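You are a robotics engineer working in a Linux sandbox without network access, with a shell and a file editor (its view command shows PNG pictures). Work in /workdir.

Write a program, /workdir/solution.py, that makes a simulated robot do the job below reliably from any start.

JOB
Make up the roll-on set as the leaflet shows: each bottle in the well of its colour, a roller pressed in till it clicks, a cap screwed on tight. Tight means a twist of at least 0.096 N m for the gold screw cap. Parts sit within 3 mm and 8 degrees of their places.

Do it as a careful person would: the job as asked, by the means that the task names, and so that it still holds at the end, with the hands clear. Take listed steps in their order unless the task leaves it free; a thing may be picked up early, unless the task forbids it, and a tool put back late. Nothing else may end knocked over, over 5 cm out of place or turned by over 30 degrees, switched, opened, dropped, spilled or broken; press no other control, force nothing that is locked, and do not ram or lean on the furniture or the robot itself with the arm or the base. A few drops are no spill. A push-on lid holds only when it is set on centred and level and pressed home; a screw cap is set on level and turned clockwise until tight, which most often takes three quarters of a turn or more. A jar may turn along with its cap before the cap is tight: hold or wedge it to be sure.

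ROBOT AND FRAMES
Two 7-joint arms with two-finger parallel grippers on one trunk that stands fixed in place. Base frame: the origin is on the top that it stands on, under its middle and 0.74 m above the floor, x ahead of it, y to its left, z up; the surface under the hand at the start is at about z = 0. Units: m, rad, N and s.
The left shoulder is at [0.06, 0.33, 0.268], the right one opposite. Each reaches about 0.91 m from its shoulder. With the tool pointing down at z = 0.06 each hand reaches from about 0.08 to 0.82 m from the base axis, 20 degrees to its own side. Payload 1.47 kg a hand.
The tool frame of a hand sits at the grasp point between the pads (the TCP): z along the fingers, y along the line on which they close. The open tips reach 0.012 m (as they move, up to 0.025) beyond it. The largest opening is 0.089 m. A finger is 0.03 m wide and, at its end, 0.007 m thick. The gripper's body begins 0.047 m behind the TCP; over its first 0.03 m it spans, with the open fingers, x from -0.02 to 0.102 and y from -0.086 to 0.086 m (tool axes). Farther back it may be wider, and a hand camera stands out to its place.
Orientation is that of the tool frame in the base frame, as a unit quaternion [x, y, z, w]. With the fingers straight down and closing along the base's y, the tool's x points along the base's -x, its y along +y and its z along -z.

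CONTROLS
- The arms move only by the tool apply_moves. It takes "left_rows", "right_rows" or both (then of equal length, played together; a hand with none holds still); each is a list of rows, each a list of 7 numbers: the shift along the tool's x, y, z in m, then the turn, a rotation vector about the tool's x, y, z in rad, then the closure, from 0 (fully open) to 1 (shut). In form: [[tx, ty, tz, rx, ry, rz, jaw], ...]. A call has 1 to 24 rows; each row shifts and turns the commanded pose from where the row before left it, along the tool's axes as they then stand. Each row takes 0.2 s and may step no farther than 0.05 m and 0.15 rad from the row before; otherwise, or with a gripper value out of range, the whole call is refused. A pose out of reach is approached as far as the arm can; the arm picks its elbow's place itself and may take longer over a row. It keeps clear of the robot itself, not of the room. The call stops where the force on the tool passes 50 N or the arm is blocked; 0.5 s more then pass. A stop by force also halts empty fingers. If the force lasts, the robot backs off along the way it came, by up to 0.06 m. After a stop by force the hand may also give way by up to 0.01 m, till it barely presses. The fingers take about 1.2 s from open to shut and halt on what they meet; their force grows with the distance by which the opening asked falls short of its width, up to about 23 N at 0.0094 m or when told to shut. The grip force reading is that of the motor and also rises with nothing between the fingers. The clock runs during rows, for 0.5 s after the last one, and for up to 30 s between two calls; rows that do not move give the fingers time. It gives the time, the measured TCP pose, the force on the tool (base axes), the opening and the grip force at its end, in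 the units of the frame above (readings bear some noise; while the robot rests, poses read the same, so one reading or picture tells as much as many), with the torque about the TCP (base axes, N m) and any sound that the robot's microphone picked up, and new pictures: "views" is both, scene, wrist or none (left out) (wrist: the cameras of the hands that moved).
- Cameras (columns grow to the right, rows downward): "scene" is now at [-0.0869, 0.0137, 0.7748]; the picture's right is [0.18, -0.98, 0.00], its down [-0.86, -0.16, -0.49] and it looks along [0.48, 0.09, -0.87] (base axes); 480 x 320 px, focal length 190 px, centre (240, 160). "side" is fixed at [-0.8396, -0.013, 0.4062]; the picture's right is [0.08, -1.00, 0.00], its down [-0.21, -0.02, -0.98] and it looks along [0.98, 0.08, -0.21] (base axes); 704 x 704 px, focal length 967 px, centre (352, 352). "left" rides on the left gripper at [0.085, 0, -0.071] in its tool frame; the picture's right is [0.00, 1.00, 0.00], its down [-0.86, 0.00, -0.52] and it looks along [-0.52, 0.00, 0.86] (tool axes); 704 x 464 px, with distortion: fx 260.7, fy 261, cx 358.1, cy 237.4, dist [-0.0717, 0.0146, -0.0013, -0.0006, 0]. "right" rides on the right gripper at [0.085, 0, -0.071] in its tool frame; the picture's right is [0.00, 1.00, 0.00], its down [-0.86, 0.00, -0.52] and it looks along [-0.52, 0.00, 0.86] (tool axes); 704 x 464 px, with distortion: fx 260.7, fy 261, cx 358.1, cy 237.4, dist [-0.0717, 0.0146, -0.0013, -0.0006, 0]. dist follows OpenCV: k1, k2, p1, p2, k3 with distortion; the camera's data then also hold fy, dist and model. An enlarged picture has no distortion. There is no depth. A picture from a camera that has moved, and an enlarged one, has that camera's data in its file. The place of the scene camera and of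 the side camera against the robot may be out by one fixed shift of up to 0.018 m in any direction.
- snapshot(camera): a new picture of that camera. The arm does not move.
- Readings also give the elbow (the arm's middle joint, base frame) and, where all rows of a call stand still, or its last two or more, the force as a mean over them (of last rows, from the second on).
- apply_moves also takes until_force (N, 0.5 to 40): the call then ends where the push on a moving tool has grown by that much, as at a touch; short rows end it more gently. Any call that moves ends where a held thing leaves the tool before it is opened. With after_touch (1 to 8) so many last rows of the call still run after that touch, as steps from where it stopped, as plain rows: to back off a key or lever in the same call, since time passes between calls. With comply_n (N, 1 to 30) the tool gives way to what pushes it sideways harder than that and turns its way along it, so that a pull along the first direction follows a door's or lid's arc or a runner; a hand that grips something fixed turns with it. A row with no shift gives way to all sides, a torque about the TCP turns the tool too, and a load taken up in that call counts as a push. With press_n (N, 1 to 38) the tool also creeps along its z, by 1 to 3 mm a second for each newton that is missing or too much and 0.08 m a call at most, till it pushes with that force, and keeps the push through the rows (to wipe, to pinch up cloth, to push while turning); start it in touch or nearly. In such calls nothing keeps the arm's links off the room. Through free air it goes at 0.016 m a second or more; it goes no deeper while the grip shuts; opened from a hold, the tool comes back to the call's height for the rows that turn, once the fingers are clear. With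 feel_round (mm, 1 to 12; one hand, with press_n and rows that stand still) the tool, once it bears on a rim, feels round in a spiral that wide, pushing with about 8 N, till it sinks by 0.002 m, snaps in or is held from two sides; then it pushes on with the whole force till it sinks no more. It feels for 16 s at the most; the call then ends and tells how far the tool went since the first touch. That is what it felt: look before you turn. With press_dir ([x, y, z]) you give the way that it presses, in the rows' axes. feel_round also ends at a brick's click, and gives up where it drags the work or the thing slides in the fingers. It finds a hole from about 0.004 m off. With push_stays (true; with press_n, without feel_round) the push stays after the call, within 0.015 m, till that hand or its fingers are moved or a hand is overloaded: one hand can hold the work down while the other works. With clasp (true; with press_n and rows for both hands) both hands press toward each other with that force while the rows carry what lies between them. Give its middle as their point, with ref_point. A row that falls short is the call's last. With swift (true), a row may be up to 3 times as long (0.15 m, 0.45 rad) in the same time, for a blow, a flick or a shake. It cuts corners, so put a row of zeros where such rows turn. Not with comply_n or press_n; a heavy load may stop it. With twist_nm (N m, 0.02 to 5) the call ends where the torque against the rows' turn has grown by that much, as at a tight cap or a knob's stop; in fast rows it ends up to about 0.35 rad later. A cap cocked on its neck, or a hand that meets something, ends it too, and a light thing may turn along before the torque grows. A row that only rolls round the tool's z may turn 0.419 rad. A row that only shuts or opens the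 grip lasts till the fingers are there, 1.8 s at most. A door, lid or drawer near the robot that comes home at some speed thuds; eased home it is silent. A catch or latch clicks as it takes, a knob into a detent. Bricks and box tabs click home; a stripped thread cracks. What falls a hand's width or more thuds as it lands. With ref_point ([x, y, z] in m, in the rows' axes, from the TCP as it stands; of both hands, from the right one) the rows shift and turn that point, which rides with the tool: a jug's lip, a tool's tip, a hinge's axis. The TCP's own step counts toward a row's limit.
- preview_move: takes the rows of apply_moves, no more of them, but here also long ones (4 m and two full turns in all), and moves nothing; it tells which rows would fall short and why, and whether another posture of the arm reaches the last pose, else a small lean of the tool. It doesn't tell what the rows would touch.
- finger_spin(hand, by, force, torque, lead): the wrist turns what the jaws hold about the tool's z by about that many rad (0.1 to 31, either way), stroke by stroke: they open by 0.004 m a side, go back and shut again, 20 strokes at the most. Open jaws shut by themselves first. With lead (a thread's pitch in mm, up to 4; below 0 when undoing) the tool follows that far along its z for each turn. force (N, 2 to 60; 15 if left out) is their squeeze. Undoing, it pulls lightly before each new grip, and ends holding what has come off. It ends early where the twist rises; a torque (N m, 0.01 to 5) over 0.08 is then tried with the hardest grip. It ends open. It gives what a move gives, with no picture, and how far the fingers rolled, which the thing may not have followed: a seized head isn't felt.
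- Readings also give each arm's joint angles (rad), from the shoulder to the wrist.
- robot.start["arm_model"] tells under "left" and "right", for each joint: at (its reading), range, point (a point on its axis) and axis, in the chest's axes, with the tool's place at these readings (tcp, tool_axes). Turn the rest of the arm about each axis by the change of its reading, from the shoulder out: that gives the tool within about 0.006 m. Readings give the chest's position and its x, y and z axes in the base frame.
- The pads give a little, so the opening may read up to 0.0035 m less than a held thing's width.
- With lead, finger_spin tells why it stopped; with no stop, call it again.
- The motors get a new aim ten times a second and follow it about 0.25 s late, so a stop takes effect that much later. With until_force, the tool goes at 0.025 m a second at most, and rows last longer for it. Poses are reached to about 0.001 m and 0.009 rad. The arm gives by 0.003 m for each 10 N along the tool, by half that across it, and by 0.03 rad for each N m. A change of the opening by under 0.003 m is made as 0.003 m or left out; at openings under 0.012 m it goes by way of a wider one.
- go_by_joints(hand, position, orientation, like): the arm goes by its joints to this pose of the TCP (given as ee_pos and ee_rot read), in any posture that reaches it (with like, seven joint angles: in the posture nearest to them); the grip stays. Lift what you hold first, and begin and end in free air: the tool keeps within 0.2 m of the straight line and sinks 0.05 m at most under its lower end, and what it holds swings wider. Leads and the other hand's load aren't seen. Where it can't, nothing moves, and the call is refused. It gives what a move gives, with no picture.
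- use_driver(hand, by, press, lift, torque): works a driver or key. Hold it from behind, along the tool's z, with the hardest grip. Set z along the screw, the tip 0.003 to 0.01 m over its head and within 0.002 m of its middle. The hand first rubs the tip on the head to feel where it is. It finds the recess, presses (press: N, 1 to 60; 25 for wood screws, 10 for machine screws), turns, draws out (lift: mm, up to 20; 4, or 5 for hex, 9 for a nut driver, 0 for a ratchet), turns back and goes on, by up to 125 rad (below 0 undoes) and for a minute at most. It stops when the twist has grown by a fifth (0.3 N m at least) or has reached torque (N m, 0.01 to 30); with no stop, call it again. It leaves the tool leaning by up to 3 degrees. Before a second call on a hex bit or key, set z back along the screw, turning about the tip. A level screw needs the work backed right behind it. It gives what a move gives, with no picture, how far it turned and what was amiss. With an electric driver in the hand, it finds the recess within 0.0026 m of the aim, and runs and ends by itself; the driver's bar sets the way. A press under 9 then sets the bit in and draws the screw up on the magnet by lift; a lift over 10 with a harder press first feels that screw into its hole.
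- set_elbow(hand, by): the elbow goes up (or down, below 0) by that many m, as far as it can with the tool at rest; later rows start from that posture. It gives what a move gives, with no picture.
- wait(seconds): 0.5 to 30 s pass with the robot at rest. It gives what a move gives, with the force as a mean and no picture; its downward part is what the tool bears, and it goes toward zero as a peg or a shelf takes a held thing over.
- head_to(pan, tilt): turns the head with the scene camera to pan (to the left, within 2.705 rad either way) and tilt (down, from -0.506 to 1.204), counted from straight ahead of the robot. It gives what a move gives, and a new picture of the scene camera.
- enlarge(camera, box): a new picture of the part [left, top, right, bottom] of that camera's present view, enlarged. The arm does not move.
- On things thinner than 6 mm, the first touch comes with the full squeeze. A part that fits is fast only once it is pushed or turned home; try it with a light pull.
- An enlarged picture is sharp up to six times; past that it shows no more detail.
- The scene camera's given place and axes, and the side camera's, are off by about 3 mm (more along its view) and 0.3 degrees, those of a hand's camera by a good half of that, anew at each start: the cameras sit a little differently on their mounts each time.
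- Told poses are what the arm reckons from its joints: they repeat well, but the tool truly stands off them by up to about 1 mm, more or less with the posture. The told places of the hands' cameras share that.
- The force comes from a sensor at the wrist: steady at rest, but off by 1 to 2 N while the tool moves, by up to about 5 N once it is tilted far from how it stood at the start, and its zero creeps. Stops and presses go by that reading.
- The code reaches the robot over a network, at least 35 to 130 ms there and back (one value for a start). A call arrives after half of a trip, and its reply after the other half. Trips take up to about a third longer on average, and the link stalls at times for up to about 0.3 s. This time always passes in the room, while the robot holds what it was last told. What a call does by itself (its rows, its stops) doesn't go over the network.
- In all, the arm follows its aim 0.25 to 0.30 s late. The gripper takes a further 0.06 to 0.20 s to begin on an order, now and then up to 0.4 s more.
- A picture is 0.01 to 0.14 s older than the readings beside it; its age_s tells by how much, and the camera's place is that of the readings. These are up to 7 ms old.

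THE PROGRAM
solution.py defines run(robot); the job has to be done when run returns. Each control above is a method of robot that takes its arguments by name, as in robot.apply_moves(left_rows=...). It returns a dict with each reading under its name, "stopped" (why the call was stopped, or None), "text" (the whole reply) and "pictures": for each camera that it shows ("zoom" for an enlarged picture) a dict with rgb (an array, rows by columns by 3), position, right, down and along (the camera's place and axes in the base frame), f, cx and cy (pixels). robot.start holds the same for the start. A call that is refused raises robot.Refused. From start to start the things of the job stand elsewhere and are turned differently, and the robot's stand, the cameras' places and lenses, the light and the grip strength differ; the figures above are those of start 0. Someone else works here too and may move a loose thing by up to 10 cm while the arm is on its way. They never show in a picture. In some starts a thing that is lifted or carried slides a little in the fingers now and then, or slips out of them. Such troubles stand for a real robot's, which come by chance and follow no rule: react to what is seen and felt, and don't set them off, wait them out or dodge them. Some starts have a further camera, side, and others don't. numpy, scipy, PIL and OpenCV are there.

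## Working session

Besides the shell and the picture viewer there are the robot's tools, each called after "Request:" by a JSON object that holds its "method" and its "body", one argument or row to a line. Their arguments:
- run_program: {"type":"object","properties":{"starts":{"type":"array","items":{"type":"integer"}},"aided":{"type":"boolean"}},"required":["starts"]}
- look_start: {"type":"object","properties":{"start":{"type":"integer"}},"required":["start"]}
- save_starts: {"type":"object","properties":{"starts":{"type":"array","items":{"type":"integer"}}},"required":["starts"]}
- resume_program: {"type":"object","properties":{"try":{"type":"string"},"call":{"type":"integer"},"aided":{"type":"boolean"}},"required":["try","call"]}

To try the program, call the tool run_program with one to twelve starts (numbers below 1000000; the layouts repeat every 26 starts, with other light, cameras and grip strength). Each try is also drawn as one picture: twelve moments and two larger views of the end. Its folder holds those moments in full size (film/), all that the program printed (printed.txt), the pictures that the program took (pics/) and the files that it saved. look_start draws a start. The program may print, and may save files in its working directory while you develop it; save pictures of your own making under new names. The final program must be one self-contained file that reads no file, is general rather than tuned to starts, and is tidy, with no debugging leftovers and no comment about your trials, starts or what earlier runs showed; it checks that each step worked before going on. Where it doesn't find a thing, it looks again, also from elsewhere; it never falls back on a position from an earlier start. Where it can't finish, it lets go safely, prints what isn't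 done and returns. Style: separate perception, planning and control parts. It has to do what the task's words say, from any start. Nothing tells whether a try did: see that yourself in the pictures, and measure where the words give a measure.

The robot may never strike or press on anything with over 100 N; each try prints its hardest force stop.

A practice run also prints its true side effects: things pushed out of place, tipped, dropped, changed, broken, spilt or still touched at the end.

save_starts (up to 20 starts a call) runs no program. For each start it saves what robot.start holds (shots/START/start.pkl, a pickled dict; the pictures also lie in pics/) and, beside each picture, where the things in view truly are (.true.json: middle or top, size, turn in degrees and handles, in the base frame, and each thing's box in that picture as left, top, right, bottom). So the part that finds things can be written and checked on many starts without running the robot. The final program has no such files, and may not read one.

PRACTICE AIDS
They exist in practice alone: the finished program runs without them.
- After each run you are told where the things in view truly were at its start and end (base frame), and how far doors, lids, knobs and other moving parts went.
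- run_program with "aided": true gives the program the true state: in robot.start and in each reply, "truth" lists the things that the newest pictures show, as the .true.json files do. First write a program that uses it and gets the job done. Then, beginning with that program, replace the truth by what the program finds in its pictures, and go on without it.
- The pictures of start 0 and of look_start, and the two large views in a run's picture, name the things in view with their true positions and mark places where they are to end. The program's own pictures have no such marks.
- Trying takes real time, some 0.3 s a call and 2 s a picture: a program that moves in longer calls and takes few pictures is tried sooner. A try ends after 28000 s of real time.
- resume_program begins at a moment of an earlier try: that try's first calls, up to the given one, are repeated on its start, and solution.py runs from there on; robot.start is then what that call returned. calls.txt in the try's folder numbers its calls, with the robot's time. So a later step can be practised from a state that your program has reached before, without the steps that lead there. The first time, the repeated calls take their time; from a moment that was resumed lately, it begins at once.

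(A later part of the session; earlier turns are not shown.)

View /tmp/roller_check.png

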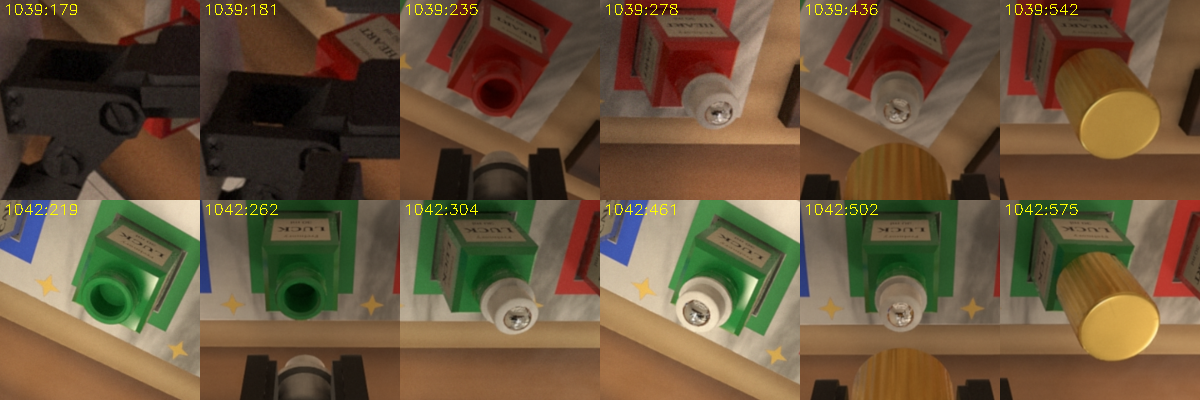

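```bash
cd /workdir && cmp solution.py runs/063_start1055/solution.py && echo same; cp solution.py dev/final_063.py; grep -n "^import\|^from" solution.py; grep -n -i "truth\|imwrite\|np.save\|np.load\|open(\|debug\|todo\|trial\|start [0-9]" solution.py; grep -n "print(" solution.py | cut -c1-140; grep -h Setback runs/063_start*/printed.txt
```

```text
same
12:import contextlib
13:import functools
14:import itertools
15:from dataclasses import dataclass, field, replace
17:import cv2
18:import numpy as np
19:from scipy.spatial import ConvexHull
20:from scipy.spatial.transform import Rotation
2094:            print(f"Setback: {trouble}")
2127:        print(f"Not done - {'; '.join(lacking)}" if lacking else "The set is made up.")
Setback: the right hand missed the gold cap
Setback: the purple bottle left the right hand
Setback: the gold cap left the right hand
Setback: the left hand missed the pale roller
Setback: the gold cap left the left hand
Setback: the blue bottle left the left hand
Setback: the left hand missed the green bottle
```

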